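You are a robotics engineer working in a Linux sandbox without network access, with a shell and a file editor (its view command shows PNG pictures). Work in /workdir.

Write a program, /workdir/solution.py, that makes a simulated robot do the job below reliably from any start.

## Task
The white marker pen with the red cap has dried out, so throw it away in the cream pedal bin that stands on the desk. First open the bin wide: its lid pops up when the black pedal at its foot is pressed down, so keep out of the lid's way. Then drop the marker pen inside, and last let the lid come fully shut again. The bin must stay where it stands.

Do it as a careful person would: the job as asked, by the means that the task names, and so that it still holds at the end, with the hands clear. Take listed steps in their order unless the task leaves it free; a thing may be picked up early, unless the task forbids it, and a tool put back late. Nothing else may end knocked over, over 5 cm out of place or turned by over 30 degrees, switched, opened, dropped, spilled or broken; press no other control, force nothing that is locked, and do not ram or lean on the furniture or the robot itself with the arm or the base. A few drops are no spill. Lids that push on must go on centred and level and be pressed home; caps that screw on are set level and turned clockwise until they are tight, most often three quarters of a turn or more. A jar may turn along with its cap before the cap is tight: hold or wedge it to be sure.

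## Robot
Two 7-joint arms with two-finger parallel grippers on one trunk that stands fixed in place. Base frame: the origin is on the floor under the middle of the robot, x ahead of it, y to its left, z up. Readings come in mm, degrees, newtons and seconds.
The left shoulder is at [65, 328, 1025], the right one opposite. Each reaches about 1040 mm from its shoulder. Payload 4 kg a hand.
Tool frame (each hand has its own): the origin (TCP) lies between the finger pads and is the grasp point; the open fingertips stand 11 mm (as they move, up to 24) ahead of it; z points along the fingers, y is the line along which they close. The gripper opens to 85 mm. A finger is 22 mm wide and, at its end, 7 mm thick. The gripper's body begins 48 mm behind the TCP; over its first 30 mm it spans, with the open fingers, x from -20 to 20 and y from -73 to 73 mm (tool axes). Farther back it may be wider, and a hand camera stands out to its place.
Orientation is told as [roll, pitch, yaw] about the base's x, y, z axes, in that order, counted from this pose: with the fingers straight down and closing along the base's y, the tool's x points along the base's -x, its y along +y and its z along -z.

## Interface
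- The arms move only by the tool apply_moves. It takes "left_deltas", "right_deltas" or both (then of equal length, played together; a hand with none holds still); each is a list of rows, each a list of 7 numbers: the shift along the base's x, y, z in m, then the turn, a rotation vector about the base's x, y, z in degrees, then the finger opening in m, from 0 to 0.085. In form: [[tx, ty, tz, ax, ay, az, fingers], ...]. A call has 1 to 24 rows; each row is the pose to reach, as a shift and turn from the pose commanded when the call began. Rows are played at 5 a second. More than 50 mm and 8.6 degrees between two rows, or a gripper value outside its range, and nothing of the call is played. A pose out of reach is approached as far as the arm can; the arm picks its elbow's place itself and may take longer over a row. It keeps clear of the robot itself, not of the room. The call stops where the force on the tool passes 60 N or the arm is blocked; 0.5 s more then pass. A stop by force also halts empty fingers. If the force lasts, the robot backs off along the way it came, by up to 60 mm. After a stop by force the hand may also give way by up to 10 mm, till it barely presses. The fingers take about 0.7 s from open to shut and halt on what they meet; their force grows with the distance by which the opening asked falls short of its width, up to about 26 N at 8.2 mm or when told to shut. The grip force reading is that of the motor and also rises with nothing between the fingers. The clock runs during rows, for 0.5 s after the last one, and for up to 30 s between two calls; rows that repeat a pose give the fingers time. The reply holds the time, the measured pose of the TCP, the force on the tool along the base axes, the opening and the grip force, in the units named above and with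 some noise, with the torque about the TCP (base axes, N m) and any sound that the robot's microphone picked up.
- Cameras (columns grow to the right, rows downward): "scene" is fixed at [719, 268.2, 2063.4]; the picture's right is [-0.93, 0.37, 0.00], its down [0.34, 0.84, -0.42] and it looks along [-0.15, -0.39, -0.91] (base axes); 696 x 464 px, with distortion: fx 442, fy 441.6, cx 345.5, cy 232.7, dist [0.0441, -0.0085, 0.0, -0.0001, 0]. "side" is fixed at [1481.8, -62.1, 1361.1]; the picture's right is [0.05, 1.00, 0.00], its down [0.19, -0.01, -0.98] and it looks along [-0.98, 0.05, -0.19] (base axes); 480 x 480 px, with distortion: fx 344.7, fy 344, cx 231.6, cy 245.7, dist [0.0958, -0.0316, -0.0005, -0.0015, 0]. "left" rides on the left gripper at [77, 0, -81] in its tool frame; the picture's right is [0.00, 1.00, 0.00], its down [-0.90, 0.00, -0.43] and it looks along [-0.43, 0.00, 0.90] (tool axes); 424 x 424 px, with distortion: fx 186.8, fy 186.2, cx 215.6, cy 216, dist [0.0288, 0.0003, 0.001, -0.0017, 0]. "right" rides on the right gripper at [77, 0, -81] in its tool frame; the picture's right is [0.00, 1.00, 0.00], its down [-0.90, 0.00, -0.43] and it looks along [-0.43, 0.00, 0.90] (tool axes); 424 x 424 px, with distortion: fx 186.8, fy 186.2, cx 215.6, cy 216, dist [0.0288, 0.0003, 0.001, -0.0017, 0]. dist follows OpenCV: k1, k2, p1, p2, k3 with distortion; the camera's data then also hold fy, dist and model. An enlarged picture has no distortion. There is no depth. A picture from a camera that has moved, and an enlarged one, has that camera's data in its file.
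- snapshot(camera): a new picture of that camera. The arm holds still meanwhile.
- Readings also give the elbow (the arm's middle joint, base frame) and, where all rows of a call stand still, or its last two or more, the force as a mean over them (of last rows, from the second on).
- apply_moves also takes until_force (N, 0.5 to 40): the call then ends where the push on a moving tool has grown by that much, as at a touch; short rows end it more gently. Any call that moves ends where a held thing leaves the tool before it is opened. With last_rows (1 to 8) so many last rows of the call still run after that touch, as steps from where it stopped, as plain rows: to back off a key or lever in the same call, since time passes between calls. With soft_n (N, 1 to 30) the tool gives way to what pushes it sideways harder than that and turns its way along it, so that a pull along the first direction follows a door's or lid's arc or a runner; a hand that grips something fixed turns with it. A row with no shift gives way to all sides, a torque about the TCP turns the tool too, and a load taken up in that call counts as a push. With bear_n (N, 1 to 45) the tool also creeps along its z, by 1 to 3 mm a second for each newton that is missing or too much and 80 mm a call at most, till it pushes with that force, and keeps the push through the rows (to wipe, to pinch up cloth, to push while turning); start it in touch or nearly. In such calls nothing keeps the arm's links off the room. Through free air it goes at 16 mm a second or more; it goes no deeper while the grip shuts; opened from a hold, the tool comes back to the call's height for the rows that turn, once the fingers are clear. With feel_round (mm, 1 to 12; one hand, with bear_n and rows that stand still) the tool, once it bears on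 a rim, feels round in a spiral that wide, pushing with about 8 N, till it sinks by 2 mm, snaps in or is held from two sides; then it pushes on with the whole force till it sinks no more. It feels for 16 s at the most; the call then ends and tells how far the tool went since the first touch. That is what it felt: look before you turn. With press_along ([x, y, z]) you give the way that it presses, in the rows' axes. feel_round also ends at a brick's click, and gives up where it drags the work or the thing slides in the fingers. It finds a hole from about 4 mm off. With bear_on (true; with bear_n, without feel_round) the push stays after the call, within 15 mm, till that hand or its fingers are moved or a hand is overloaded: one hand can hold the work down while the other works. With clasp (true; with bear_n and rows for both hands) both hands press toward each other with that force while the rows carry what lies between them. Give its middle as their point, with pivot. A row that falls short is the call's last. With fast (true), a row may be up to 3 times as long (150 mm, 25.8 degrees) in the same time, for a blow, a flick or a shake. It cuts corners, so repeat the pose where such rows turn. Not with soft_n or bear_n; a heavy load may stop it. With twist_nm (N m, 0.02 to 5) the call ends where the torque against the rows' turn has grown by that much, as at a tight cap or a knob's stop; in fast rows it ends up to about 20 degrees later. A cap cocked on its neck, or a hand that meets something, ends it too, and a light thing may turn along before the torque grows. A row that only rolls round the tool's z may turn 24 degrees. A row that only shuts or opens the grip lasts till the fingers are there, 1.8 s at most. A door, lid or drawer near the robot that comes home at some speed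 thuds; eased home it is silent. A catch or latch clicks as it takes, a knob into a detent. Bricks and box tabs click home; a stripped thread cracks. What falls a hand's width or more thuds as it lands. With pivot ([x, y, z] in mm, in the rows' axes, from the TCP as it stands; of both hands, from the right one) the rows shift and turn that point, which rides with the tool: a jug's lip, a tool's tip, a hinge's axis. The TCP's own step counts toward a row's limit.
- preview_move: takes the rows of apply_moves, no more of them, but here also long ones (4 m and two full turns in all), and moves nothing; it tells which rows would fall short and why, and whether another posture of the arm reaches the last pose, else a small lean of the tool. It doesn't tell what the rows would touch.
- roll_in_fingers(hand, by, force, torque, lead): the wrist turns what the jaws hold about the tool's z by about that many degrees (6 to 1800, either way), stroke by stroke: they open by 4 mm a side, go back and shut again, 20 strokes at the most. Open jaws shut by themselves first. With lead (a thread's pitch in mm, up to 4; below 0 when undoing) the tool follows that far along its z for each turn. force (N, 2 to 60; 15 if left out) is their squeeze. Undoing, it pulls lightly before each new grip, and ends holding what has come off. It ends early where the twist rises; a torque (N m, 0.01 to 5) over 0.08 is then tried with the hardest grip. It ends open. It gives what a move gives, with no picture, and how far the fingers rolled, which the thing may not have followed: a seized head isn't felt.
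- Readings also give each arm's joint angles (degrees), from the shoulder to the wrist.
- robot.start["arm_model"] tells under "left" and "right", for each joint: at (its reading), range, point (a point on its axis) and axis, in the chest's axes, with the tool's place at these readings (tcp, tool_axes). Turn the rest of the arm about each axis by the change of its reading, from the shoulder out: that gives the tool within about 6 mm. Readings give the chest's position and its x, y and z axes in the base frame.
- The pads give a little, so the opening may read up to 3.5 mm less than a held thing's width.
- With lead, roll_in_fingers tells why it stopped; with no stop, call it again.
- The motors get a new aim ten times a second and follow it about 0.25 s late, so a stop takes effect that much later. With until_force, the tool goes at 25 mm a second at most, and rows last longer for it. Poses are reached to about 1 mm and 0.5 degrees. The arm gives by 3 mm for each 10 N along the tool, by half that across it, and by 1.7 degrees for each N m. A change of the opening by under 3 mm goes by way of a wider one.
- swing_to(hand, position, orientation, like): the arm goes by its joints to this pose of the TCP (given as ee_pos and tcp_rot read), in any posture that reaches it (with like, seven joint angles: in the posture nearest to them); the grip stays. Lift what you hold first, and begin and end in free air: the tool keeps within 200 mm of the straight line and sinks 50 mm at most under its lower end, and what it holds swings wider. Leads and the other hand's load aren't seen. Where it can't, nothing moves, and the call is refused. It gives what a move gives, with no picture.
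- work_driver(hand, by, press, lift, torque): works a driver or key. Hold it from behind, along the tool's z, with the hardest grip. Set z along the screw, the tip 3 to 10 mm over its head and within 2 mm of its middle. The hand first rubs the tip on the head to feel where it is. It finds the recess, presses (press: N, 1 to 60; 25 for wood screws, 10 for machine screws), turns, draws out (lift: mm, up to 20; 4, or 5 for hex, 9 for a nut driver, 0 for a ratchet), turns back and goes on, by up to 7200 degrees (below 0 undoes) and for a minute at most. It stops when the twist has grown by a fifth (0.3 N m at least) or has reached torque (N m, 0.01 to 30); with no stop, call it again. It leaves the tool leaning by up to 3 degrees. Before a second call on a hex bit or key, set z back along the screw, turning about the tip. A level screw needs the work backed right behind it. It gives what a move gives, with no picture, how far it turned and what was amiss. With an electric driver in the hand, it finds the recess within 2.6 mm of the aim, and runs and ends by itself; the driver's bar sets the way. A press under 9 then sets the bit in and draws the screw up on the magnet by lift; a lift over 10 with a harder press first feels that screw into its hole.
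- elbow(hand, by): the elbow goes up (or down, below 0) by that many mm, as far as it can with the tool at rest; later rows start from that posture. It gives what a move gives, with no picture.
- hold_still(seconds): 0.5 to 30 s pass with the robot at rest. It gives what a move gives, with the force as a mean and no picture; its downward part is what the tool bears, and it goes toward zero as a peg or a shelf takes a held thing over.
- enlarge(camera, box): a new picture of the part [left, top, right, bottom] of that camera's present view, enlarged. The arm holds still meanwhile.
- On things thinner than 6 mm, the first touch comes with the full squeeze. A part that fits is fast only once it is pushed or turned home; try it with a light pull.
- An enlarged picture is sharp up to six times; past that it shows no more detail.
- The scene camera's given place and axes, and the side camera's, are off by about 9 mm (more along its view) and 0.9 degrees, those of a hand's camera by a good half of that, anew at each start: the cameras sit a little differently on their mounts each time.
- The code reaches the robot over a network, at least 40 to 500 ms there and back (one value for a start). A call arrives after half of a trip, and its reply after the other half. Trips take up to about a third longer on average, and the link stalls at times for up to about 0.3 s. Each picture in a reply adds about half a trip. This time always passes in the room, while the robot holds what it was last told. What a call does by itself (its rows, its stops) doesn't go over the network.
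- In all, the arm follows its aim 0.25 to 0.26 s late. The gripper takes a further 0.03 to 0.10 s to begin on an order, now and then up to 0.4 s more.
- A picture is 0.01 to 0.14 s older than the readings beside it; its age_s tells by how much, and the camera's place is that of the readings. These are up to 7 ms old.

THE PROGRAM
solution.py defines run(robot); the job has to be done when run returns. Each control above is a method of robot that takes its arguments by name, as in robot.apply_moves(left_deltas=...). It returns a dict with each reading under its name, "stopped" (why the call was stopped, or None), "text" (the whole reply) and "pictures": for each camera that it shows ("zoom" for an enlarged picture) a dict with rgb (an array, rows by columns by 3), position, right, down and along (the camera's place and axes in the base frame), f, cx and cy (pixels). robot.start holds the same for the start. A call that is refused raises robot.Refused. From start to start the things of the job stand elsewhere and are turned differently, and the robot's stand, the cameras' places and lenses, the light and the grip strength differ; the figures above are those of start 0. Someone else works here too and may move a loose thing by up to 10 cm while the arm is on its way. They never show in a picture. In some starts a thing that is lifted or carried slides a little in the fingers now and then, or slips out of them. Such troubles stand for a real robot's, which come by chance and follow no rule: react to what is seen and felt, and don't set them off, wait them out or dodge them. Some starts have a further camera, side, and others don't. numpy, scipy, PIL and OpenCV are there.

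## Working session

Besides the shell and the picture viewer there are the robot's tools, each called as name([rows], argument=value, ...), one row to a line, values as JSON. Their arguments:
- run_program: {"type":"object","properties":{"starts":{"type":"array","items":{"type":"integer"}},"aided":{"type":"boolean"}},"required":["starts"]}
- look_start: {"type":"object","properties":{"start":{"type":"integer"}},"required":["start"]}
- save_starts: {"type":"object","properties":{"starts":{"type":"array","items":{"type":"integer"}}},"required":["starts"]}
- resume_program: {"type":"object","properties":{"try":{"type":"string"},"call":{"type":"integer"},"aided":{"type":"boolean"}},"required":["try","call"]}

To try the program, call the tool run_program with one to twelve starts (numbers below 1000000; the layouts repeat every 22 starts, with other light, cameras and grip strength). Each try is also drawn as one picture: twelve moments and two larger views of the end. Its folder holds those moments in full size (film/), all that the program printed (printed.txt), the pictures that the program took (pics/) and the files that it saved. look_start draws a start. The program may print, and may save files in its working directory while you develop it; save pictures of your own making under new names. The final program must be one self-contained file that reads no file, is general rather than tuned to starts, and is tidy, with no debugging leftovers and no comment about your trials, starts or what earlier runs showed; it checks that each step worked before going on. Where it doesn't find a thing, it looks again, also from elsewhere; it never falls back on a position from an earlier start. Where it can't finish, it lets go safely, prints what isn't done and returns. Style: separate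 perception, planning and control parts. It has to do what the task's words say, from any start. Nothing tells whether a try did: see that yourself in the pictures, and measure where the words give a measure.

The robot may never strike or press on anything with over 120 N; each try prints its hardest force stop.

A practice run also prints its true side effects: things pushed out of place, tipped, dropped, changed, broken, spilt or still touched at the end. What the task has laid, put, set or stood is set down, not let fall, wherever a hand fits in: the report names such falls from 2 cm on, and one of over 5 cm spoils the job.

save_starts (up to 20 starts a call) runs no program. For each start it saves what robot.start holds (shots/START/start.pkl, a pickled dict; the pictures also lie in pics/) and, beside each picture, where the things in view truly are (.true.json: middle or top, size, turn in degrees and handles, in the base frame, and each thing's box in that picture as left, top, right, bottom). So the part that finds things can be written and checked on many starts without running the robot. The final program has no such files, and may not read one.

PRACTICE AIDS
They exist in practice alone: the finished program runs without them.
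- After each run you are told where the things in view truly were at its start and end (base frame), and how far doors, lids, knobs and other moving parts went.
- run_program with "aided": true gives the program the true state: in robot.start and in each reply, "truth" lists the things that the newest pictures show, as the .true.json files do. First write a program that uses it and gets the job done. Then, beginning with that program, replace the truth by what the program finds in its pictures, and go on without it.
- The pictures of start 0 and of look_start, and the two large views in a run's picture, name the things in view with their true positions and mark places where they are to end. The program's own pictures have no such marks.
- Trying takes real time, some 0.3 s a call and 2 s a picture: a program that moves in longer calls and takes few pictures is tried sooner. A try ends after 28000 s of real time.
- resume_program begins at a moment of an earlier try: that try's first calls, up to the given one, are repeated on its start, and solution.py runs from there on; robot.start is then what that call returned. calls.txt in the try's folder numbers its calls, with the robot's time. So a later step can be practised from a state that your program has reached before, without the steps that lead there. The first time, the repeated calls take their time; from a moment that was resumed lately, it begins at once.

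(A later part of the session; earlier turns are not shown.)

run_program(starts=[200,201,202,203,204,205,206,207,208,209,210])

```text
start 200: the program ran to its end; ended at 201 s after 69 calls; force stops 0; side effects: none; picture: runs/025_start200/film.png
truly, at the start (base frame, mm): pedal bin lid middle [680.0, -49.0, 1113.0], turned to -0.0 degrees (shut 0.0, open 94.0); marker pen middle [697.0, 221.0, 759.0], turned 41.0 degrees
truly, at the end (base frame, mm): pedal bin lid middle [680.0, -49.0, 1113.0], turned to -0.0 degrees (shut 0.0, open 94.0); marker pen middle [700.0, -91.0, 782.0], turned 132.0 degrees
truly, parts that move: pedal bin lid turns from 0 (shut) to 94 (open) degrees: -0 at the start, -0 to 68.2 on the way, -0 at the end; pedal turns from 0 (shut) to 6 (open) degrees: -0 at the start, -0 to 6.5 on the way, -0 at the end; alt key slides from 0 (shut) to 3 (open) mm: -0 at the start, -0 to -0 on the way, -0 at the end; fn key slides from 0 (shut) to 3 (open) mm: -0 at the start, -0 to -0 on the way, -0 at the end; space key slides from 0 (shut) to 3 (open) mm: -0 at the start, -0 to -0 on the way, -0 at the end; ctrl key slides from 0 (shut) to 3 (open) mm: -0 at the start, -0 to -0 on the way, -0 at the end; x key slides from 0 (shut) to 3 (open) mm: -0 at the start, -0 to -0 on the way, -0 at the end; c key slides from 0 (shut) to 3 (open) mm: -0 at the start, -0 to -0 on the way, -0 at the end
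Done: the pen is in the bin and the lid is shut.

start 201: the program ran to its end; ended at 179 s after 68 calls; force stops 0; side effects: none; picture: runs/025_start201/film.png
truly, at the start (base frame, mm): pedal bin lid middle [680.0, -99.0, 1113.0], turned to -0.0 degrees (shut 0.0, open 94.0); marker pen middle [581.0, 246.0, 759.0], turned -96.0 degrees
truly, at the end (base frame, mm): pedal bin lid middle [680.0, -99.0, 1113.0], turned to -0.0 degrees (shut 0.0, open 94.0); marker pen middle [710.0, -127.0, 783.0], turned -61.0 degrees
truly, parts that move: pedal bin lid turns from 0 (shut) to 94 (open) degrees: -0 at the start, -0 to 68.2 on the way, -0 at the end; pedal turns from 0 (shut) to 6 (open) degrees: -0 at the start, -0 to 6.5 on the way, -0 at the end; alt key slides from 0 (shut) to 3 (open) mm: -0 at the start, -0 to -0 on the way, -0 at the end; fn key slides from 0 (shut) to 3 (open) mm: -0 at the start, -0 to -0 on the way, -0 at the end; ctrl key slides from 0 (shut) to 3 (open) mm: -0 at the start, -0 to -0 on the way, -0 at the end; space key slides from 0 (shut) to 3 (open) mm: -0 at the start, -0 to -0 on the way, -0 at the end; z key slides from 0 (shut) to 3 (open) mm: -0 at the start, -0 to -0 on the way, -0 at the end; x key slides from 0 (shut) to 3 (open) mm: -0 at the start, -0 to -0 on the way, -0 at the end
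Done: the pen is in the bin and the lid is shut.

start 202: the program ran to its end; ended at 198 s after 81 calls; force stops 0; side effects: none; picture: runs/025_start202/film.png
truly, at the start (base frame, mm): pedal bin lid middle [630.0, -99.0, 1113.0], turned to -0.0 degrees (shut 0.0, open 94.0); marker pen middle [592.0, 211.0, 759.0], turned -76.0 degrees; insulating tape middle [610.0, 400.0, 759.0], turned 90.0 degrees
truly, at the end (base frame, mm): pedal bin lid middle [630.0, -99.0, 1113.0], turned to -0.0 degrees (shut 0.0, open 94.0); marker pen middle [655.0, -130.0, 783.0], turned -62.0 degrees; insulating tape middle [610.0, 400.0, 759.0], turned 90.0 degrees
truly, parts that move: pedal bin lid turns from 0 (shut) to 94 (open) degrees: -0 at the start, -0 to 68.2 on the way, -0 at the end; pedal turns from 0 (shut) to 6 (open) degrees: -0 at the start, -0 to 6.5 on the way, -0 at the end; space key slides from 0 (shut) to 3 (open) mm: -0 at the start, -0 to -0 on the way, -0 at the end; second alt key slides from 0 (shut) to 3 (open) mm: -0 at the start, -0 to -0 on the way, -0 at the end; second fn key slides from 0 (shut) to 3 (open) mm: -0 at the start, -0 to -0 on the way, -0 at the end; alt key slides from 0 (shut) to 3 (open) mm: -0 at the start, -0 to -0 on the way, -0 at the end; menu key slides from 0 (shut) to 3 (open) mm: -0 at the start, -0 to -0 on the way, -0 at the end; n key slides from 0 (shut) to 3 (open) mm: -0 at the start, -0 to -0 on the way, -0 at the end
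Done: the pen is in the bin and the lid is shut.

start 203: the program ran to its end; ended at 179 s after 67 calls; force stops 0; side effects: none; picture: runs/025_start203/film.png
truly, at the start (base frame, mm): pedal bin lid middle [680.0, -99.0, 1113.0], turned to -0.0 degrees (shut 0.0, open 94.0); marker pen middle [615.0, 293.0, 759.0], turned -29.0 degrees
truly, at the end (base frame, mm): pedal bin lid middle [680.0, -99.0, 1113.0], turned to -0.0 degrees (shut 0.0, open 94.0); marker pen middle [709.0, -133.0, 783.0], turned -60.0 degrees
truly, parts that move: pedal bin lid turns from 0 (shut) to 94 (open) degrees: -0 at the start, -0 to 68.2 on the way, -0 at the end; pedal turns from 0 (shut) to 6 (open) degrees: -0 at the start, -0 to 6.5 on the way, -0 at the end; alt key slides from 0 (shut) to 3 (open) mm: -0 at the start, -0 to -0 on the way, -0 at the end; fn key slides from 0 (shut) to 3 (open) mm: -0 at the start, -0 to -0 on the way, -0 at the end; ctrl key slides from 0 (shut) to 3 (open) mm: -0 at the start, -0 to -0 on the way, -0 at the end; space key slides from 0 (shut) to 3 (open) mm: -0 at the start, -0 to -0 on the way, -0 at the end; shift key slides from 0 (shut) to 3 (open) mm: -0 at the start, -0 to -0 on the way, -0 at the end; z key slides from 0 (shut) to 3 (open) mm: -0 at the start, -0 to -0 on the way, -0 at the end
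Done: the pen is in the bin and the lid is shut.

start 204: the program ran to its end; ended at 255 s after 87 calls; force stops 0; side effects: none; picture: runs/025_start204/film.png
truly, at the start (base frame, mm): pedal bin lid middle [630.0, -149.0, 1113.0], turned to -0.0 degrees (shut 0.0, open 94.0); marker pen middle [625.0, 234.0, 759.0], turned 152.0 degrees; pedal bin middle [630.0, -150.0, 922.0], turned -180.0 degrees; insulating tape middle [610.0, 350.0, 759.0], turned 90.0 degrees
truly, at the end (base frame, mm): pedal bin lid middle [630.0, -149.0, 1113.0], turned to -0.0 degrees (shut 0.0, open 94.0); marker pen middle [656.0, -155.0, 783.0], turned 121.0 degrees; pedal bin middle [630.0, -150.0, 922.0], turned 180.0 degrees; insulating tape middle [610.0, 350.0, 759.0], turned 90.0 degrees
truly, parts that move: pedal bin lid turns from 0 (shut) to 94 (open) degrees: -0 at the start, -0 to 68.2 on the way, -0 at the end; pedal turns from 0 (shut) to 6 (open) degrees: -0 at the start, -0 to 6.5 on the way, -0 at the end; alt key slides from 0 (shut) to 3 (open) mm: -0 at the start, -0 to -0 on the way, -0 at the end; fn key slides from 0 (shut) to 3 (open) mm: -0 at the start, -0 to -0 on the way, -0 at the end; space key slides from 0 (shut) to 3 (open) mm: -0 at the start, -0 to -0 on the way, -0 at the end; ctrl key slides from 0 (shut) to 3 (open) mm: -0 at the start, -0 to -0 on the way, -0 at the end; c key slides from 0 (shut) to 3 (open) mm: -0 at the start, -0 to -0 on the way, -0 at the end; x key slides from 0 (shut) to 3 (open) mm: -0 at the start, -0 to -0 on the way, -0 at the end
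Setback: the pen slipped out of the fingers.
Done: the pen is in the bin and the lid is shut.

start 205: the program ran to its end; ended at 174 s after 66 calls; force stops 0; side effects: none; picture: runs/025_start205/film.png
truly, at the start (base frame, mm): pedal bin lid middle [680.0, -99.0, 1113.0], turned to -0.0 degrees (shut 0.0, open 94.0); marker pen middle [569.0, 311.0, 759.0], turned 73.0 degrees
truly, at the end (base frame, mm): pedal bin lid middle [680.0, -99.0, 1113.0], turned to -0.0 degrees (shut 0.0, open 94.0); marker pen middle [712.0, -131.0, 783.0], turned 121.0 degrees
truly, parts that move: pedal bin lid turns from 0 (shut) to 94 (open) degrees: -0 at the start, -0 to 68.2 on the way, -0 at the end; pedal turns from 0 (shut) to 6 (open) degrees: -0 at the start, -0 to 6.5 on the way, -0 at the end; alt key slides from 0 (shut) to 3 (open) mm: -0 at the start, -0 to -0 on the way, -0 at the end; fn key slides from 0 (shut) to 3 (open) mm: -0 at the start, -0 to -0 on the way, -0 at the end; ctrl key slides from 0 (shut) to 3 (open) mm: -0 at the start, -0 to -0 on the way, -0 at the end; space key slides from 0 (shut) to 3 (open) mm: -0 at the start, -0 to -0 on the way, -0 at the end; x key slides from 0 (shut) to 3 (open) mm: -0 at the start, -0 to -0 on the way, -0 at the end; z key slides from 0 (shut) to 3 (open) mm: -0 at the start, -0 to -0 on the way, -0 at the end
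Done: the pen is in the bin and the lid is shut.

start 206: the program ran to its end; ended at 174 s after 66 calls; force stops 0; side effects: none; picture: runs/025_start206/film.png
truly, at the start (base frame, mm): pedal bin lid middle [680.0, -99.0, 1113.0], turned to -0.0 degrees (shut 0.0, open 94.0); marker pen middle [660.0, 228.0, 759.0], turned 60.0 degrees
truly, at the end (base frame, mm): pedal bin lid middle [680.0, -99.0, 1113.0], turned to -0.0 degrees (shut 0.0, open 94.0); marker pen middle [695.0, -133.0, 783.0], turned 105.0 degrees
truly, parts that move: pedal bin lid turns from 0 (shut) to 94 (open) degrees: -0 at the start, -0 to 68.2 on the way, -0 at the end; pedal turns from 0 (shut) to 6 (open) degrees: -0 at the start, -0 to 6.5 on the way, -0 at the end; space key slides from 0 (shut) to 3 (open) mm: -0 at the start, -0 to -0 on the way, -0 at the end; alt key slides from 0 (shut) to 3 (open) mm: -0 at the start, -0 to -0 on the way, -0 at the end; fn key slides from 0 (shut) to 3 (open) mm: -0 at the start, -0 to -0 on the way, -0 at the end; second alt key slides from 0 (shut) to 3 (open) mm: -0 at the start, -0 to -0 on the way, -0 at the end; v key slides from 0 (shut) to 3 (open) mm: -0 at the start, -0 to -0 on the way, -0 at the end; b key slides from 0 (shut) to 3 (open) mm: -0 at the start, -0 to -0 on the way, -0 at the end
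Done: the pen is in the bin and the lid is shut.

start 207: the program ran to its end; ended at 178 s after 74 calls; force stops 0; side effects: none; picture: runs/025_start207/film.png
truly, at the start (base frame, mm): pedal bin lid middle [680.0, -99.0, 1113.0], turned to -0.0 degrees (shut 0.0, open 94.0); marker pen middle [618.0, 180.0, 759.0], turned 121.0 degrees
truly, at the end (base frame, mm): pedal bin lid middle [680.0, -99.0, 1113.0], turned to -0.0 degrees (shut 0.0, open 94.0); marker pen middle [697.0, -97.0, 783.0], turned 119.0 degrees
truly, parts that move: pedal bin lid turns from 0 (shut) to 94 (open) degrees: -0 at the start, -0 to 68.2 on the way, -0 at the end; pedal turns from 0 (shut) to 6 (open) degrees: -0 at the start, -0 to 6.5 on the way, -0 at the end; alt key slides from 0 (shut) to 3 (open) mm: -0 at the start, -0 to -0 on the way, -0 at the end; space key slides from 0 (shut) to 3 (open) mm: -0 at the start, -0 to -0 on the way, -0 at the end; fn key slides from 0 (shut) to 3 (open) mm: -0 at the start, -0 to -0 on the way, -0 at the end; ctrl key slides from 0 (shut) to 3 (open) mm: -0 at the start, -0 to -0 on the way, -0 at the end; c key slides from 0 (shut) to 3 (open) mm: -0 at the start, -0 to -0 on the way, -0 at the end; v key slides from 0 (shut) to 3 (open) mm: -0 at the start, -0 to -0 on the way, -0 at the end
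Done: the pen is in the bin and the lid is shut.

start 208: the program ran to its end; ended at 168 s after 63 calls; force stops 0; side effects: none; picture: runs/025_start208/film.png
truly, at the start (base frame, mm): pedal bin lid middle [655.0, -159.0, 1113.0], turned to -0.0 degrees (shut 0.0, open 94.0); marker pen middle [763.0, 168.0, 759.0], turned 85.0 degrees; pedal bin middle [655.0, -160.0, 922.0], turned -176.0 degrees
truly, at the end (base frame, mm): pedal bin lid middle [655.0, -159.0, 1113.0], turned to -0.0 degrees (shut 0.0, open 94.0); marker pen middle [674.0, -179.0, 782.0], turned 110.0 degrees; pedal bin middle [655.0, -160.0, 922.0], turned -176.0 degrees
truly, parts that move: pedal bin lid turns from 0 (shut) to 94 (open) degrees: -0 at the start, -0 to 68.2 on the way, -0 at the end; pedal turns from 0 (shut) to 6 (open) degrees: -0 at the start, -0 to 6.5 on the way, -0 at the end; alt key slides from 0 (shut) to 3 (open) mm: -0 at the start, -0 to -0 on the way, -0 at the end; space key slides from 0 (shut) to 3 (open) mm: -0 at the start, -0 to -0 on the way, -0 at the end; fn key slides from 0 (shut) to 3 (open) mm: -0 at the start, -0 to -0 on the way, -0 at the end; c key slides from 0 (shut) to 3 (open) mm: -0 at the start, -0 to -0 on the way, -0 at the end; x key slides from 0 (shut) to 3 (open) mm: -0 at the start, -0 to -0 on the way, -0 at the end; v key slides from 0 (shut) to 3 (open) mm: -0 at the start, -0 to -0 on the way, -0 at the end
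Done: the pen is in the bin and the lid is shut.

start 209: the program ran to its end; ended at 176 s after 65 calls; force stops 0; side effects: none; picture: runs/025_start209/film.png
truly, at the start (base frame, mm): pedal bin lid middle [680.0, -49.0, 1113.0], turned to -0.0 degrees (shut 0.0, open 94.0); marker pen middle [596.0, 284.0, 759.0], turned -146.0 degrees
truly, at the end (base frame, mm): pedal bin lid middle [680.0, -49.0, 1113.0], turned to -0.0 degrees (shut 0.0, open 94.0); marker pen middle [711.0, -76.0, 782.0], turned -42.0 degrees
truly, parts that move: pedal bin lid turns from 0 (shut) to 94 (open) degrees: -0 at the start, -0 to 68.2 on the way, -0 at the end; pedal turns from 0 (shut) to 6 (open) degrees: -0 at the start, -0 to 6.5 on the way, -0 at the end; space key slides from 0 (shut) to 3 (open) mm: -0 at the start, -0 to -0 on the way, -0 at the end; alt key slides from 0 (shut) to 3 (open) mm: -0 at the start, -0 to -0 on the way, -0 at the end; fn key slides from 0 (shut) to 3 (open) mm: -0 at the start, -0 to -0 on the way, -0 at the end; second alt key slides from 0 (shut) to 3 (open) mm: -0 at the start, -0 to -0 on the way, -0 at the end; ctrl key slides from 0 (shut) to 3 (open) mm: -0 at the start, -0 to -0 on the way, -0 at the end; v key slides from 0 (shut) to 3 (open) mm: -0 at the start, -0 to -0 on the way, -0 at the end
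Done: the pen is in the bin and the lid is shut.

start 210: the program ran to its end; ended at 202 s after 76 calls; force stops 0; side effects: none; picture: runs/025_start210/film.png
truly, at the start (base frame, mm): pedal bin lid middle [680.0, -49.0, 1113.0], turned to -0.0 degrees (shut 0.0, open 94.0); marker pen middle [732.0, 343.0, 759.0], turned 48.0 degrees
truly, at the end (base frame, mm): pedal bin lid middle [680.0, -49.0, 1113.0], turned to -0.0 degrees (shut 0.0, open 94.0); marker pen middle [701.0, -92.0, 783.0], turned 107.0 degrees
truly, parts that move: pedal bin lid turns from 0 (shut) to 94 (open) degrees: -0 at the start, -0 to 68.2 on the way, -0 at the end; pedal turns from 0 (shut) to 6 (open) degrees: -0 at the start, -0 to 6.5 on the way, -0 at the end; space key slides from 0 (shut) to 3 (open) mm: -0 at the start, -0 to -0 on the way, -0 at the end; alt key slides from 0 (shut) to 3 (open) mm: -0 at the start, -0 to -0 on the way, -0 at the end; v key slides from 0 (shut) to 3 (open) mm: -0 at the start, -0 to -0 on the way, -0 at the end; c key slides from 0 (shut) to 3 (open) mm: -0 at the start, -0 to -0 on the way, -0 at the end; fn key slides from 0 (shut) to 3 (open) mm: -0 at the start, -0 to -0 on the way, -0 at the end; b key slides from 0 (shut) to 3 (open) mm: -0 at the start, -0 to -0 on the way, -0 at the end
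Done: the pen is in the bin and the lid is shut.
```

run_program(starts=[211,212,213,214,215,216,217,218,219,220,221])

```text
start 211: the program ran to its end; ended at 169 s after 67 calls; force stops 0; side effects: none; picture: runs/026_start211/film.png
truly, at the start (base frame, mm): pedal bin lid middle [630.0, -99.0, 1113.0], turned to -0.0 degrees (shut 0.0, open 94.0); marker pen middle [612.0, 187.0, 759.0], turned 163.0 degrees; insulating tape middle [610.0, 400.0, 759.0], turned 90.0 degrees
truly, at the end (base frame, mm): pedal bin lid middle [630.0, -99.0, 1113.0], turned to -0.0 degrees (shut 0.0, open 94.0); marker pen middle [661.0, -123.0, 783.0], turned 123.0 degrees; insulating tape middle [610.0, 400.0, 759.0], turned 90.0 degrees
truly, parts that move: pedal bin lid turns from 0 (shut) to 94 (open) degrees: -0 at the start, -0 to 68.2 on the way, -0 at the end; pedal turns from 0 (shut) to 6 (open) degrees: -0 at the start, -0 to 6.5 on the way, -0 at the end; space key slides from 0 (shut) to 3 (open) mm: -0 at the start, -0 to -0 on the way, -0 at the end; alt key slides from 0 (shut) to 3 (open) mm: -0 at the start, -0 to -0 on the way, -0 at the end; fn key slides from 0 (shut) to 3 (open) mm: -0 at the start, -0 to -0 on the way, -0 at the end; ctrl key slides from 0 (shut) to 3 (open) mm: -0 at the start, -0 to -0 on the way, -0 at the end; c key slides from 0 (shut) to 3 (open) mm: -0 at the start, -0 to -0 on the way, -0 at the end; v key slides from 0 (shut) to 3 (open) mm: -0 at the start, -0 to -0 on the way, -0 at the end
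Done: the pen is in the bin and the lid is shut.

start 212: the program ran to its end; ended at 190 s after 70 calls; force stops 0; side effects: none; picture: runs/026_start212/film.png
truly, at the start (base frame, mm): pedal bin lid middle [600.0, -199.0, 1113.0], turned to -0.0 degrees (shut 0.0, open 94.0); marker pen middle [661.0, 241.0, 759.0], turned 58.0 degrees; pedal bin middle [600.0, -200.0, 922.0], turned 176.0 degrees; insulating tape middle [610.0, 400.0, 759.0], turned 90.0 degrees
truly, at the end (base frame, mm): pedal bin lid middle [600.0, -199.0, 1113.0], turned to -0.0 degrees (shut 0.0, open 94.0); marker pen middle [616.0, -245.0, 783.0], turned 101.0 degrees; pedal bin middle [600.0, -200.0, 922.0], turned 176.0 degrees; insulating tape middle [610.0, 400.0, 759.0], turned 90.0 degrees
truly, parts that move: pedal bin lid turns from 0 (shut) to 94 (open) degrees: -0 at the start, -0 to 68.2 on the way, -0 at the end; pedal turns from 0 (shut) to 6 (open) degrees: -0 at the start, -0 to 6.5 on the way, -0 at the end; space key slides from 0 (shut) to 3 (open) mm: -0 at the start, -0 to -0 on the way, -0 at the end; second alt key slides from 0 (shut) to 3 (open) mm: -0 at the start, -0 to -0 on the way, -0 at the end; second fn key slides from 0 (shut) to 3 (open) mm: -0 at the start, -0 to -0 on the way, -0 at the end; n key slides from 0 (shut) to 3 (open) mm: -0 at the start, -0 to -0 on the way, -0 at the end; m key slides from 0 (shut) to 3 (open) mm: -0 at the start, -0 to -0 on the way, -0 at the end; b key slides from 0 (shut) to 3 (open) mm: -0 at the start, -0 to -0 on the way, -0 at the end
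Done: the pen is in the bin and the lid is shut.

start 213: the program ran to its end; ended at 173 s after 69 calls; force stops 0; side effects: none; picture: runs/026_start213/film.png
truly, at the start (base frame, mm): pedal bin lid middle [630.0, -49.0, 1113.0], turned to -0.0 degrees (shut 0.0, open 94.0); marker pen middle [587.0, 228.0, 759.0], turned 80.0 degrees
truly, at the end (base frame, mm): pedal bin lid middle [630.0, -49.0, 1113.0], turned to -0.0 degrees (shut 0.0, open 94.0); marker pen middle [653.0, -53.0, 783.0], turned 120.0 degrees
truly, parts that move: pedal bin lid turns from 0 (shut) to 94 (open) degrees: -0 at the start, -0 to 68.2 on the way, -0 at the end; pedal turns from 0 (shut) to 6 (open) degrees: -0 at the start, -0 to 6.5 on the way, -0 at the end; space key slides from 0 (shut) to 3 (open) mm: -0 at the start, -0 to -0 on the way, -0 at the end; alt key slides from 0 (shut) to 3 (open) mm: -0 at the start, -0 to -0 on the way, -0 at the end; second alt key slides from 0 (shut) to 3 (open) mm: -0 at the start, -0 to -0 on the way, -0 at the end; fn key slides from 0 (shut) to 3 (open) mm: -0 at the start, -0 to -0 on the way, -0 at the end; ctrl key slides from 0 (shut) to 3 (open) mm: -0 at the start, -0 to -0 on the way, -0 at the end; c key slides from 0 (shut) to 3 (open) mm: -0 at the start, -0 to -0 on the way, -0 at the end
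Done: the pen is in the bin and the lid is shut.

start 214: the program ran to its end; ended at 166 s after 64 calls; force stops 0; side effects: none; picture: runs/026_start214/film.png
truly, at the start (base frame, mm): pedal bin lid middle [680.0, -49.0, 1113.0], turned to -0.0 degrees (shut 0.0, open 94.0); marker pen middle [729.0, 267.0, 759.0], turned -45.0 degrees
truly, at the end (base frame, mm): pedal bin lid middle [680.0, -49.0, 1113.0], turned to -0.0 degrees (shut 0.0, open 94.0); marker pen middle [695.0, -65.0, 782.0], turned -67.0 degrees
truly, parts that move: pedal bin lid turns from 0 (shut) to 94 (open) degrees: -0 at the start, -0 to 68.2 on the way, -0 at the end; pedal turns from 0 (shut) to 6 (open) degrees: -0 at the start, -0 to 6.5 on the way, -0 at the end; fn key slides from 0 (shut) to 3 (open) mm: -0 at the start, -0 to -0 on the way, -0 at the end; ctrl key slides from 0 (shut) to 3 (open) mm: -0 at the start, -0 to -0 on the way, -0 at the end; alt key slides from 0 (shut) to 3 (open) mm: -0 at the start, -0 to -0 on the way, -0 at the end; shift key slides from 0 (shut) to 3 (open) mm: -0 at the start, -0 to -0 on the way, -0 at the end; z key slides from 0 (shut) to 3 (open) mm: -0 at the start, -0 to -0 on the way, -0 at the end; space key slides from 0 (shut) to 3 (open) mm: -0 at the start, -0 to -0 on the way, -0 at the end
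Done: the pen is in the bin and the lid is shut.

start 215: the program ran to its end; ended at 193 s after 69 calls; force stops 0; side effects: none; picture: runs/026_start215/film.png
truly, at the start (base frame, mm): pedal bin lid middle [411.0, -551.0, 1113.0], turned to -0.0 degrees (shut 0.0, open 94.0); marker pen middle [638.0, -229.0, 759.0], turned 135.0 degrees; desk lamp arm middle [480.0, -887.0, 1063.0], turned to -0.0 degrees (shut 0.0, open 80.0); pedal bin middle [410.0, -552.0, 922.0], turned 135.0 degrees
truly, at the end (base frame, mm): pedal bin lid middle [411.0, -551.0, 1113.0], turned to -0.0 degrees (shut 0.0, open 94.0); marker pen middle [436.0, -559.0, 783.0], turned 110.0 degrees; desk lamp arm middle [480.0, -887.0, 1063.0], turned to -0.0 degrees (shut 0.0, open 80.0); pedal bin middle [410.0, -552.0, 922.0], turned 135.0 degrees
truly, parts that move: pedal bin lid turns from 0 (shut) to 94 (open) degrees: -0 at the start, -0 to 68.2 on the way, -0 at the end; desk lamp arm turns from 0 (shut) to 80 (open) degrees: -0 at the start, -0 to -0 on the way, -0 at the end; pedal turns from 0 (shut) to 6 (open) degrees: -0 at the start, -0 to 6.5 on the way, -0 at the end; alt key slides from 0 (shut) to 3 (open) mm: -0 at the start, -0 to -0 on the way, -0 at the end; fn key slides from 0 (shut) to 3 (open) mm: -0 at the start, -0 to -0 on the way, -0 at the end; space key slides from 0 (shut) to 3 (open) mm: -0 at the start, -0 to -0 on the way, -0 at the end; ctrl key slides from 0 (shut) to 3 (open) mm: -0 at the start, -0 to -0 on the way, -0 at the end; x key slides from 0 (shut) to 3 (open) mm: -0 at the start, -0 to -0 on the way, -0 at the end
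Done: the pen is in the bin and the lid is shut.

start 216: the program ran to its end; ended at 186 s after 71 calls; force stops 0; side effects: none; picture: runs/026_start216/film.png
truly, at the start (base frame, mm): pedal bin lid middle [650.0, 40.0, 1113.0], turned to -0.0 degrees (shut 0.0, open 94.0); marker pen middle [655.0, 287.0, 759.0], turned 109.0 degrees
truly, at the end (base frame, mm): pedal bin lid middle [650.0, 40.0, 1113.0], turned to -0.0 degrees (shut 0.0, open 94.0); marker pen middle [669.0, 37.0, 783.0], turned 129.0 degrees
truly, parts that move: pedal bin lid turns from 0 (shut) to 94 (open) degrees: -0 at the start, -0 to 68.2 on the way, -0 at the end; pedal turns from 0 (shut) to 6 (open) degrees: -0 at the start, -0 to 6.5 on the way, -0 at the end; ctrl key slides from 0 (shut) to 3 (open) mm: -0 at the start, -0 to -0 on the way, -0 at the end; fn key slides from 0 (shut) to 3 (open) mm: -0 at the start, -0 to -0 on the way, -0 at the end; alt key slides from 0 (shut) to 3 (open) mm: -0 at the start, -0 to -0 on the way, -0 at the end; shift key slides from 0 (shut) to 3 (open) mm: -0 at the start, -0 to -0 on the way, -0 at the end; z key slides from 0 (shut) to 3 (open) mm: -0 at the start, -0 to -0 on the way, -0 at the end; x key slides from 0 (shut) to 3 (open) mm: -0 at the start, -0 to -0 on the way, -0 at the end
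Done: the pen is in the bin and the lid is shut.

start 217: the program ran to its end; ended at 374 s after 135 calls; force stops 0; side effects: none; picture: runs/026_start217/film.png
truly, at the start (base frame, mm): pedal bin lid middle [680.0, -99.0, 1113.0], turned to -0.0 degrees (shut 0.0, open 94.0); marker pen middle [648.0, 316.0, 759.0], turned -175.0 degrees
truly, at the end (base frame, mm): pedal bin lid middle [680.0, -99.0, 1113.0], turned to -0.0 degrees (shut 0.0, open 94.0); marker pen middle [693.0, -99.0, 783.0], turned 120.0 degrees
truly, parts that move: pedal bin lid turns from 0 (shut) to 94 (open) degrees: -0 at the start, -0 to 68.2 on the way, -0 at the end; pedal turns from 0 (shut) to 6 (open) degrees: -0 at the start, -0 to 6.5 on the way, -0 at the end; alt key slides from 0 (shut) to 3 (open) mm: -0 at the start, -0 to -0 on the way, -0 at the end; fn key slides from 0 (shut) to 3 (open) mm: -0 at the start, -0 to -0 on the way, -0 at the end; ctrl key slides from 0 (shut) to 3 (open) mm: -0 at the start, -0 to -0 on the way, -0 at the end; shift key slides from 0 (shut) to 3 (open) mm: -0 at the start, -0 to -0 on the way, -0 at the end; z key slides from 0 (shut) to 3 (open) mm: -0 at the start, -0 to -0 on the way, -0 at the end; space key slides from 0 (shut) to 3 (open) mm: -0 at the start, -0 to -0 on the way, -0 at the end
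Setback: the pen slipped out of the fingers.
Setback: the pen is not to be seen in the bin.
Done: the pen is in the bin and the lid is shut.

start 218: the program ran to its end; ended at 185 s after 68 calls; force stops 0; side effects: none; picture: runs/026_start218/film.png
truly, at the start (base frame, mm): pedal bin lid middle [630.0, -49.0, 1113.0], turned to -0.0 degrees (shut 0.0, open 94.0); marker pen middle [551.0, 286.0, 759.0], turned 36.0 degrees
truly, at the end (base frame, mm): pedal bin lid middle [630.0, -49.0, 1113.0], turned to -0.0 degrees (shut 0.0, open 94.0); marker pen middle [658.0, -53.0, 783.0], turned 136.0 degrees
truly, parts that move: pedal bin lid turns from 0 (shut) to 94 (open) degrees: -0 at the start, -0 to 68.2 on the way, -0 at the end; pedal turns from 0 (shut) to 6 (open) degrees: -0 at the start, -0 to 6.5 on the way, -0 at the end; space key slides from 0 (shut) to 3 (open) mm: -0 at the start, -0 to -0 on the way, -0 at the end; alt key slides from 0 (shut) to 3 (open) mm: -0 at the start, -0 to -0 on the way, -0 at the end; fn key slides from 0 (shut) to 3 (open) mm: -0 at the start, -0 to -0 on the way, -0 at the end; ctrl key slides from 0 (shut) to 3 (open) mm: -0 at the start, -0 to -0 on the way, -0 at the end; c key slides from 0 (shut) to 3 (open) mm: -0 at the start, -0 to -0 on the way, -0 at the end; v key slides from 0 (shut) to 3 (open) mm: -0 at the start, -0 to -0 on the way, -0 at the end
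Done: the pen is in the bin and the lid is shut.

start 219: the program ran to its end; ended at 181 s after 72 calls; force stops 0; side effects: none; picture: runs/026_start219/film.png
truly, at the start (base frame, mm): pedal bin lid middle [630.0, -99.0, 1113.0], turned to -0.0 degrees (shut 0.0, open 94.0); marker pen middle [706.0, 109.0, 759.0], turned -86.0 degrees; insulating tape middle [610.0, 400.0, 759.0], turned 90.0 degrees
truly, at the end (base frame, mm): pedal bin lid middle [630.0, -99.0, 1113.0], turned to -0.0 degrees (shut 0.0, open 94.0); marker pen middle [642.0, -90.0, 783.0], turned -60.0 degrees; insulating tape middle [610.0, 400.0, 759.0], turned 90.0 degrees
truly, parts that move: pedal bin lid turns from 0 (shut) to 94 (open) degrees: -0 at the start, -0 to 68.2 on the way, -0 at the end; pedal turns from 0 (shut) to 6 (open) degrees: -0 at the start, -0 to 6.5 on the way, -0 at the end; space key slides from 0 (shut) to 3 (open) mm: -0 at the start, -0 to -0 on the way, -0 at the end; alt key slides from 0 (shut) to 3 (open) mm: -0 at the start, -0 to -0 on the way, -0 at the end; fn key slides from 0 (shut) to 3 (open) mm: -0 at the start, -0 to -0 on the way, -0 at the end; v key slides from 0 (shut) to 3 (open) mm: -0 at the start, -0 to -0 on the way, -0 at the end; c key slides from 0 (shut) to 3 (open) mm: -0 at the start, -0 to -0 on the way, -0 at the end; b key slides from 0 (shut) to 3 (open) mm: -0 at the start, -0 to -0 on the way, -0 at the end
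Done: the pen is in the bin and the lid is shut.

start 220: the program ran to its end; ended at 191 s after 71 calls; force stops 0; side effects: none; picture: runs/026_start220/film.png
truly, at the start (base frame, mm): pedal bin lid middle [680.0, -99.0, 1113.0], turned to -0.0 degrees (shut 0.0, open 94.0); marker pen middle [736.0, 132.0, 759.0], turned 85.0 degrees
truly, at the end (base frame, mm): pedal bin lid middle [680.0, -99.0, 1113.0], turned to -0.0 degrees (shut 0.0, open 94.0); marker pen middle [695.0, -100.0, 783.0], turned 122.0 degrees
truly, parts that move: pedal bin lid turns from 0 (shut) to 94 (open) degrees: -0 at the start, -0 to 68.2 on the way, -0 at the end; pedal turns from 0 (shut) to 6 (open) degrees: -0 at the start, -0 to 6.5 on the way, -0 at the end; alt key slides from 0 (shut) to 3 (open) mm: -0 at the start, -0 to -0 on the way, -0 at the end; space key slides from 0 (shut) to 3 (open) mm: -0 at the start, -0 to -0 on the way, -0 at the end; fn key slides from 0 (shut) to 3 (open) mm: -0 at the start, -0 to -0 on the way, -0 at the end; ctrl key slides from 0 (shut) to 3 (open) mm: -0 at the start, -0 to -0 on the way, -0 at the end; c key slides from 0 (shut) to 3 (open) mm: -0 at the start, -0 to -0 on the way, -0 at the end; x key slides from 0 (shut) to 3 (open) mm: -0 at the start, -0 to -0 on the way, -0 at the end
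Done: the pen is in the bin and the lid is shut.

start 221: the program ran to its end; ended at 195 s after 71 calls; force stops 0; side effects: none; picture: runs/026_start221/film.png
truly, at the start (base frame, mm): pedal bin lid middle [630.0, -49.0, 1113.0], turned to -0.0 degrees (shut 0.0, open 94.0); marker pen middle [684.0, 194.0, 759.0], turned 83.0 degrees
truly, at the end (base frame, mm): pedal bin lid middle [630.0, -49.0, 1113.0], turned to -0.0 degrees (shut 0.0, open 94.0); marker pen middle [648.0, -92.0, 783.0], turned 111.0 degrees
truly, parts that move: pedal bin lid turns from 0 (shut) to 94 (open) degrees: -0 at the start, -0 to 68.2 on the way, -0 at the end; pedal turns from 0 (shut) to 6 (open) degrees: -0 at the start, -0 to 6.5 on the way, -0 at the end; space key slides from 0 (shut) to 3 (open) mm: -0 at the start, -0 to -0 on the way, -0 at the end; second alt key slides from 0 (shut) to 3 (open) mm: -0 at the start, -0 to -0 on the way, -0 at the end; second fn key slides from 0 (shut) to 3 (open) mm: -0 at the start, -0 to -0 on the way, -0 at the end; alt key slides from 0 (shut) to 3 (open) mm: -0 at the start, -0 to -0 on the way, -0 at the end; n key slides from 0 (shut) to 3 (open) mm: -0 at the start, -0 to -0 on the way, -0 at the end; m key slides from 0 (shut) to 3 (open) mm: -0 at the start, -0 to -0 on the way, -0 at the end
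Done: the pen is in the bin and the lid is shut.
```

View /workdir/runs/026_start217/film.png

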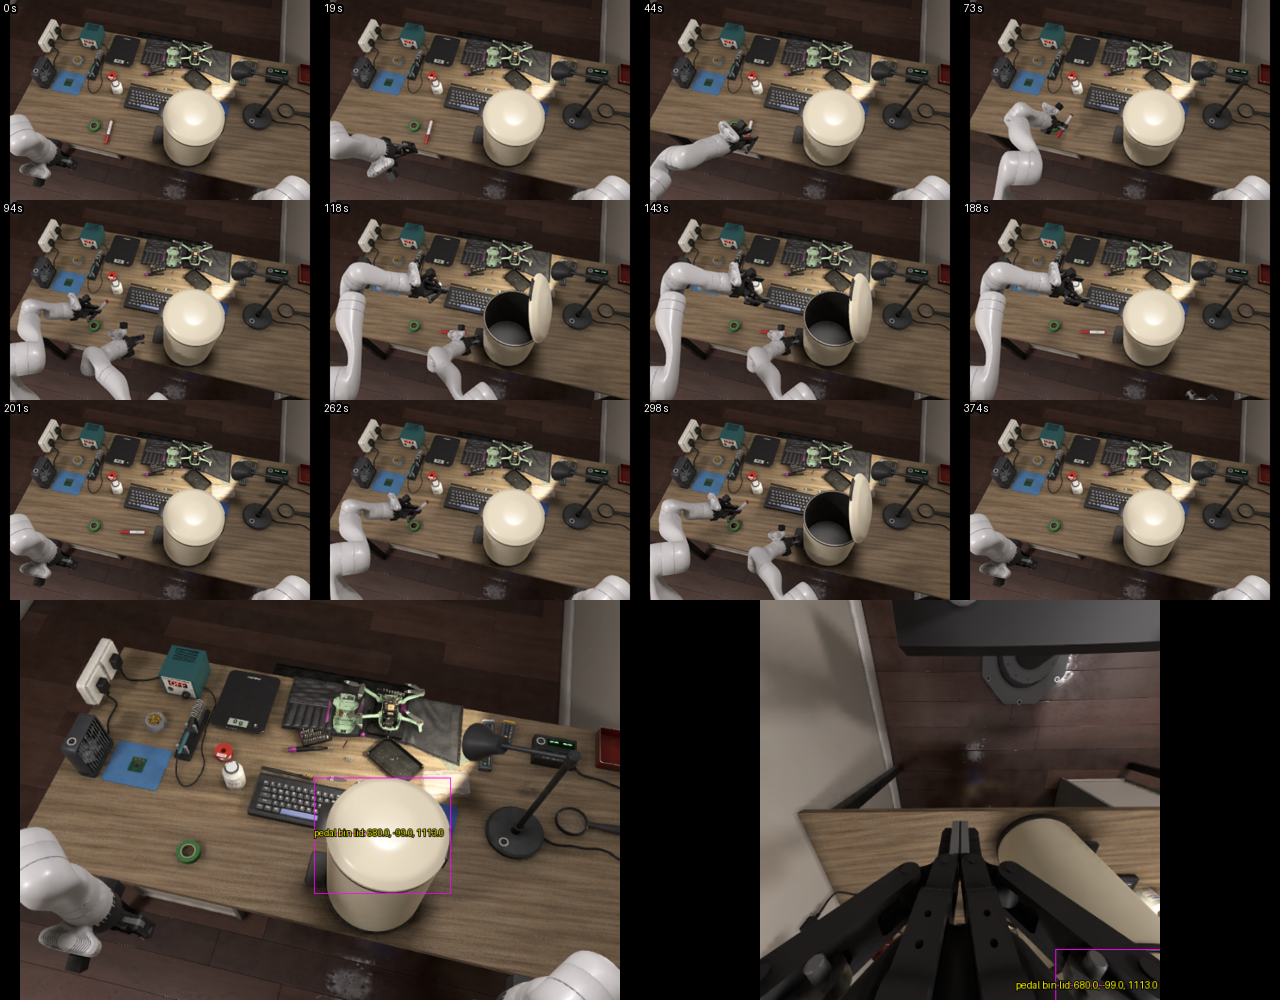

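View /workdir/runs/025_start204/film.png

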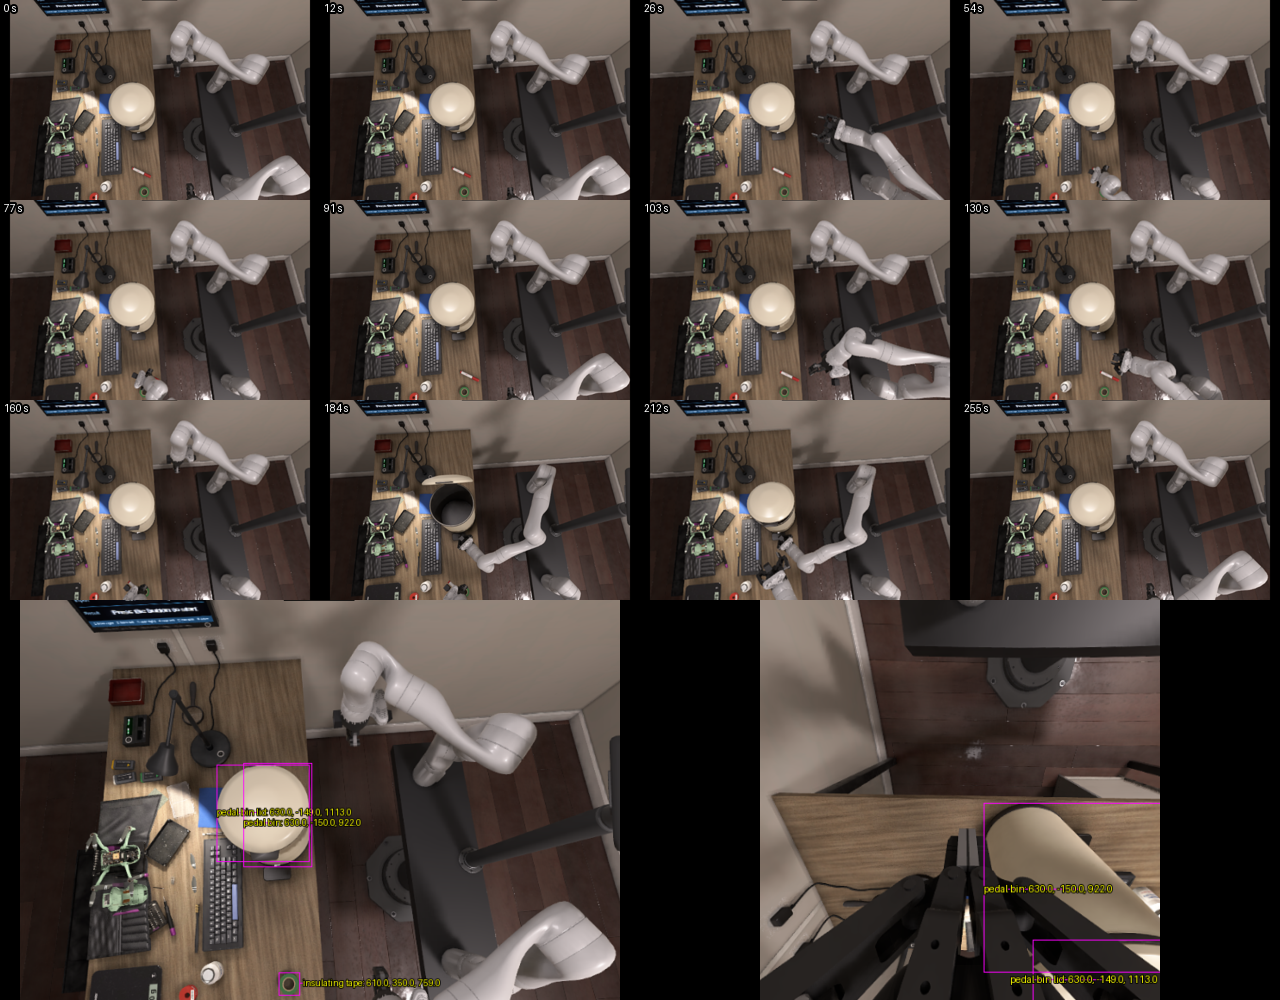

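```bash
cd /workdir && md5sum solution.py final_candidate.py && grep -c Setback runs/02[56]_*/printed.txt | grep -v ':0'
```

```text
034d90338f8aee398368d5959362f661  solution.py
034d90338f8aee398368d5959362f661  final_candidate.py
runs/025_start204/printed.txt:1
runs/026_start217/printed.txt:2
```

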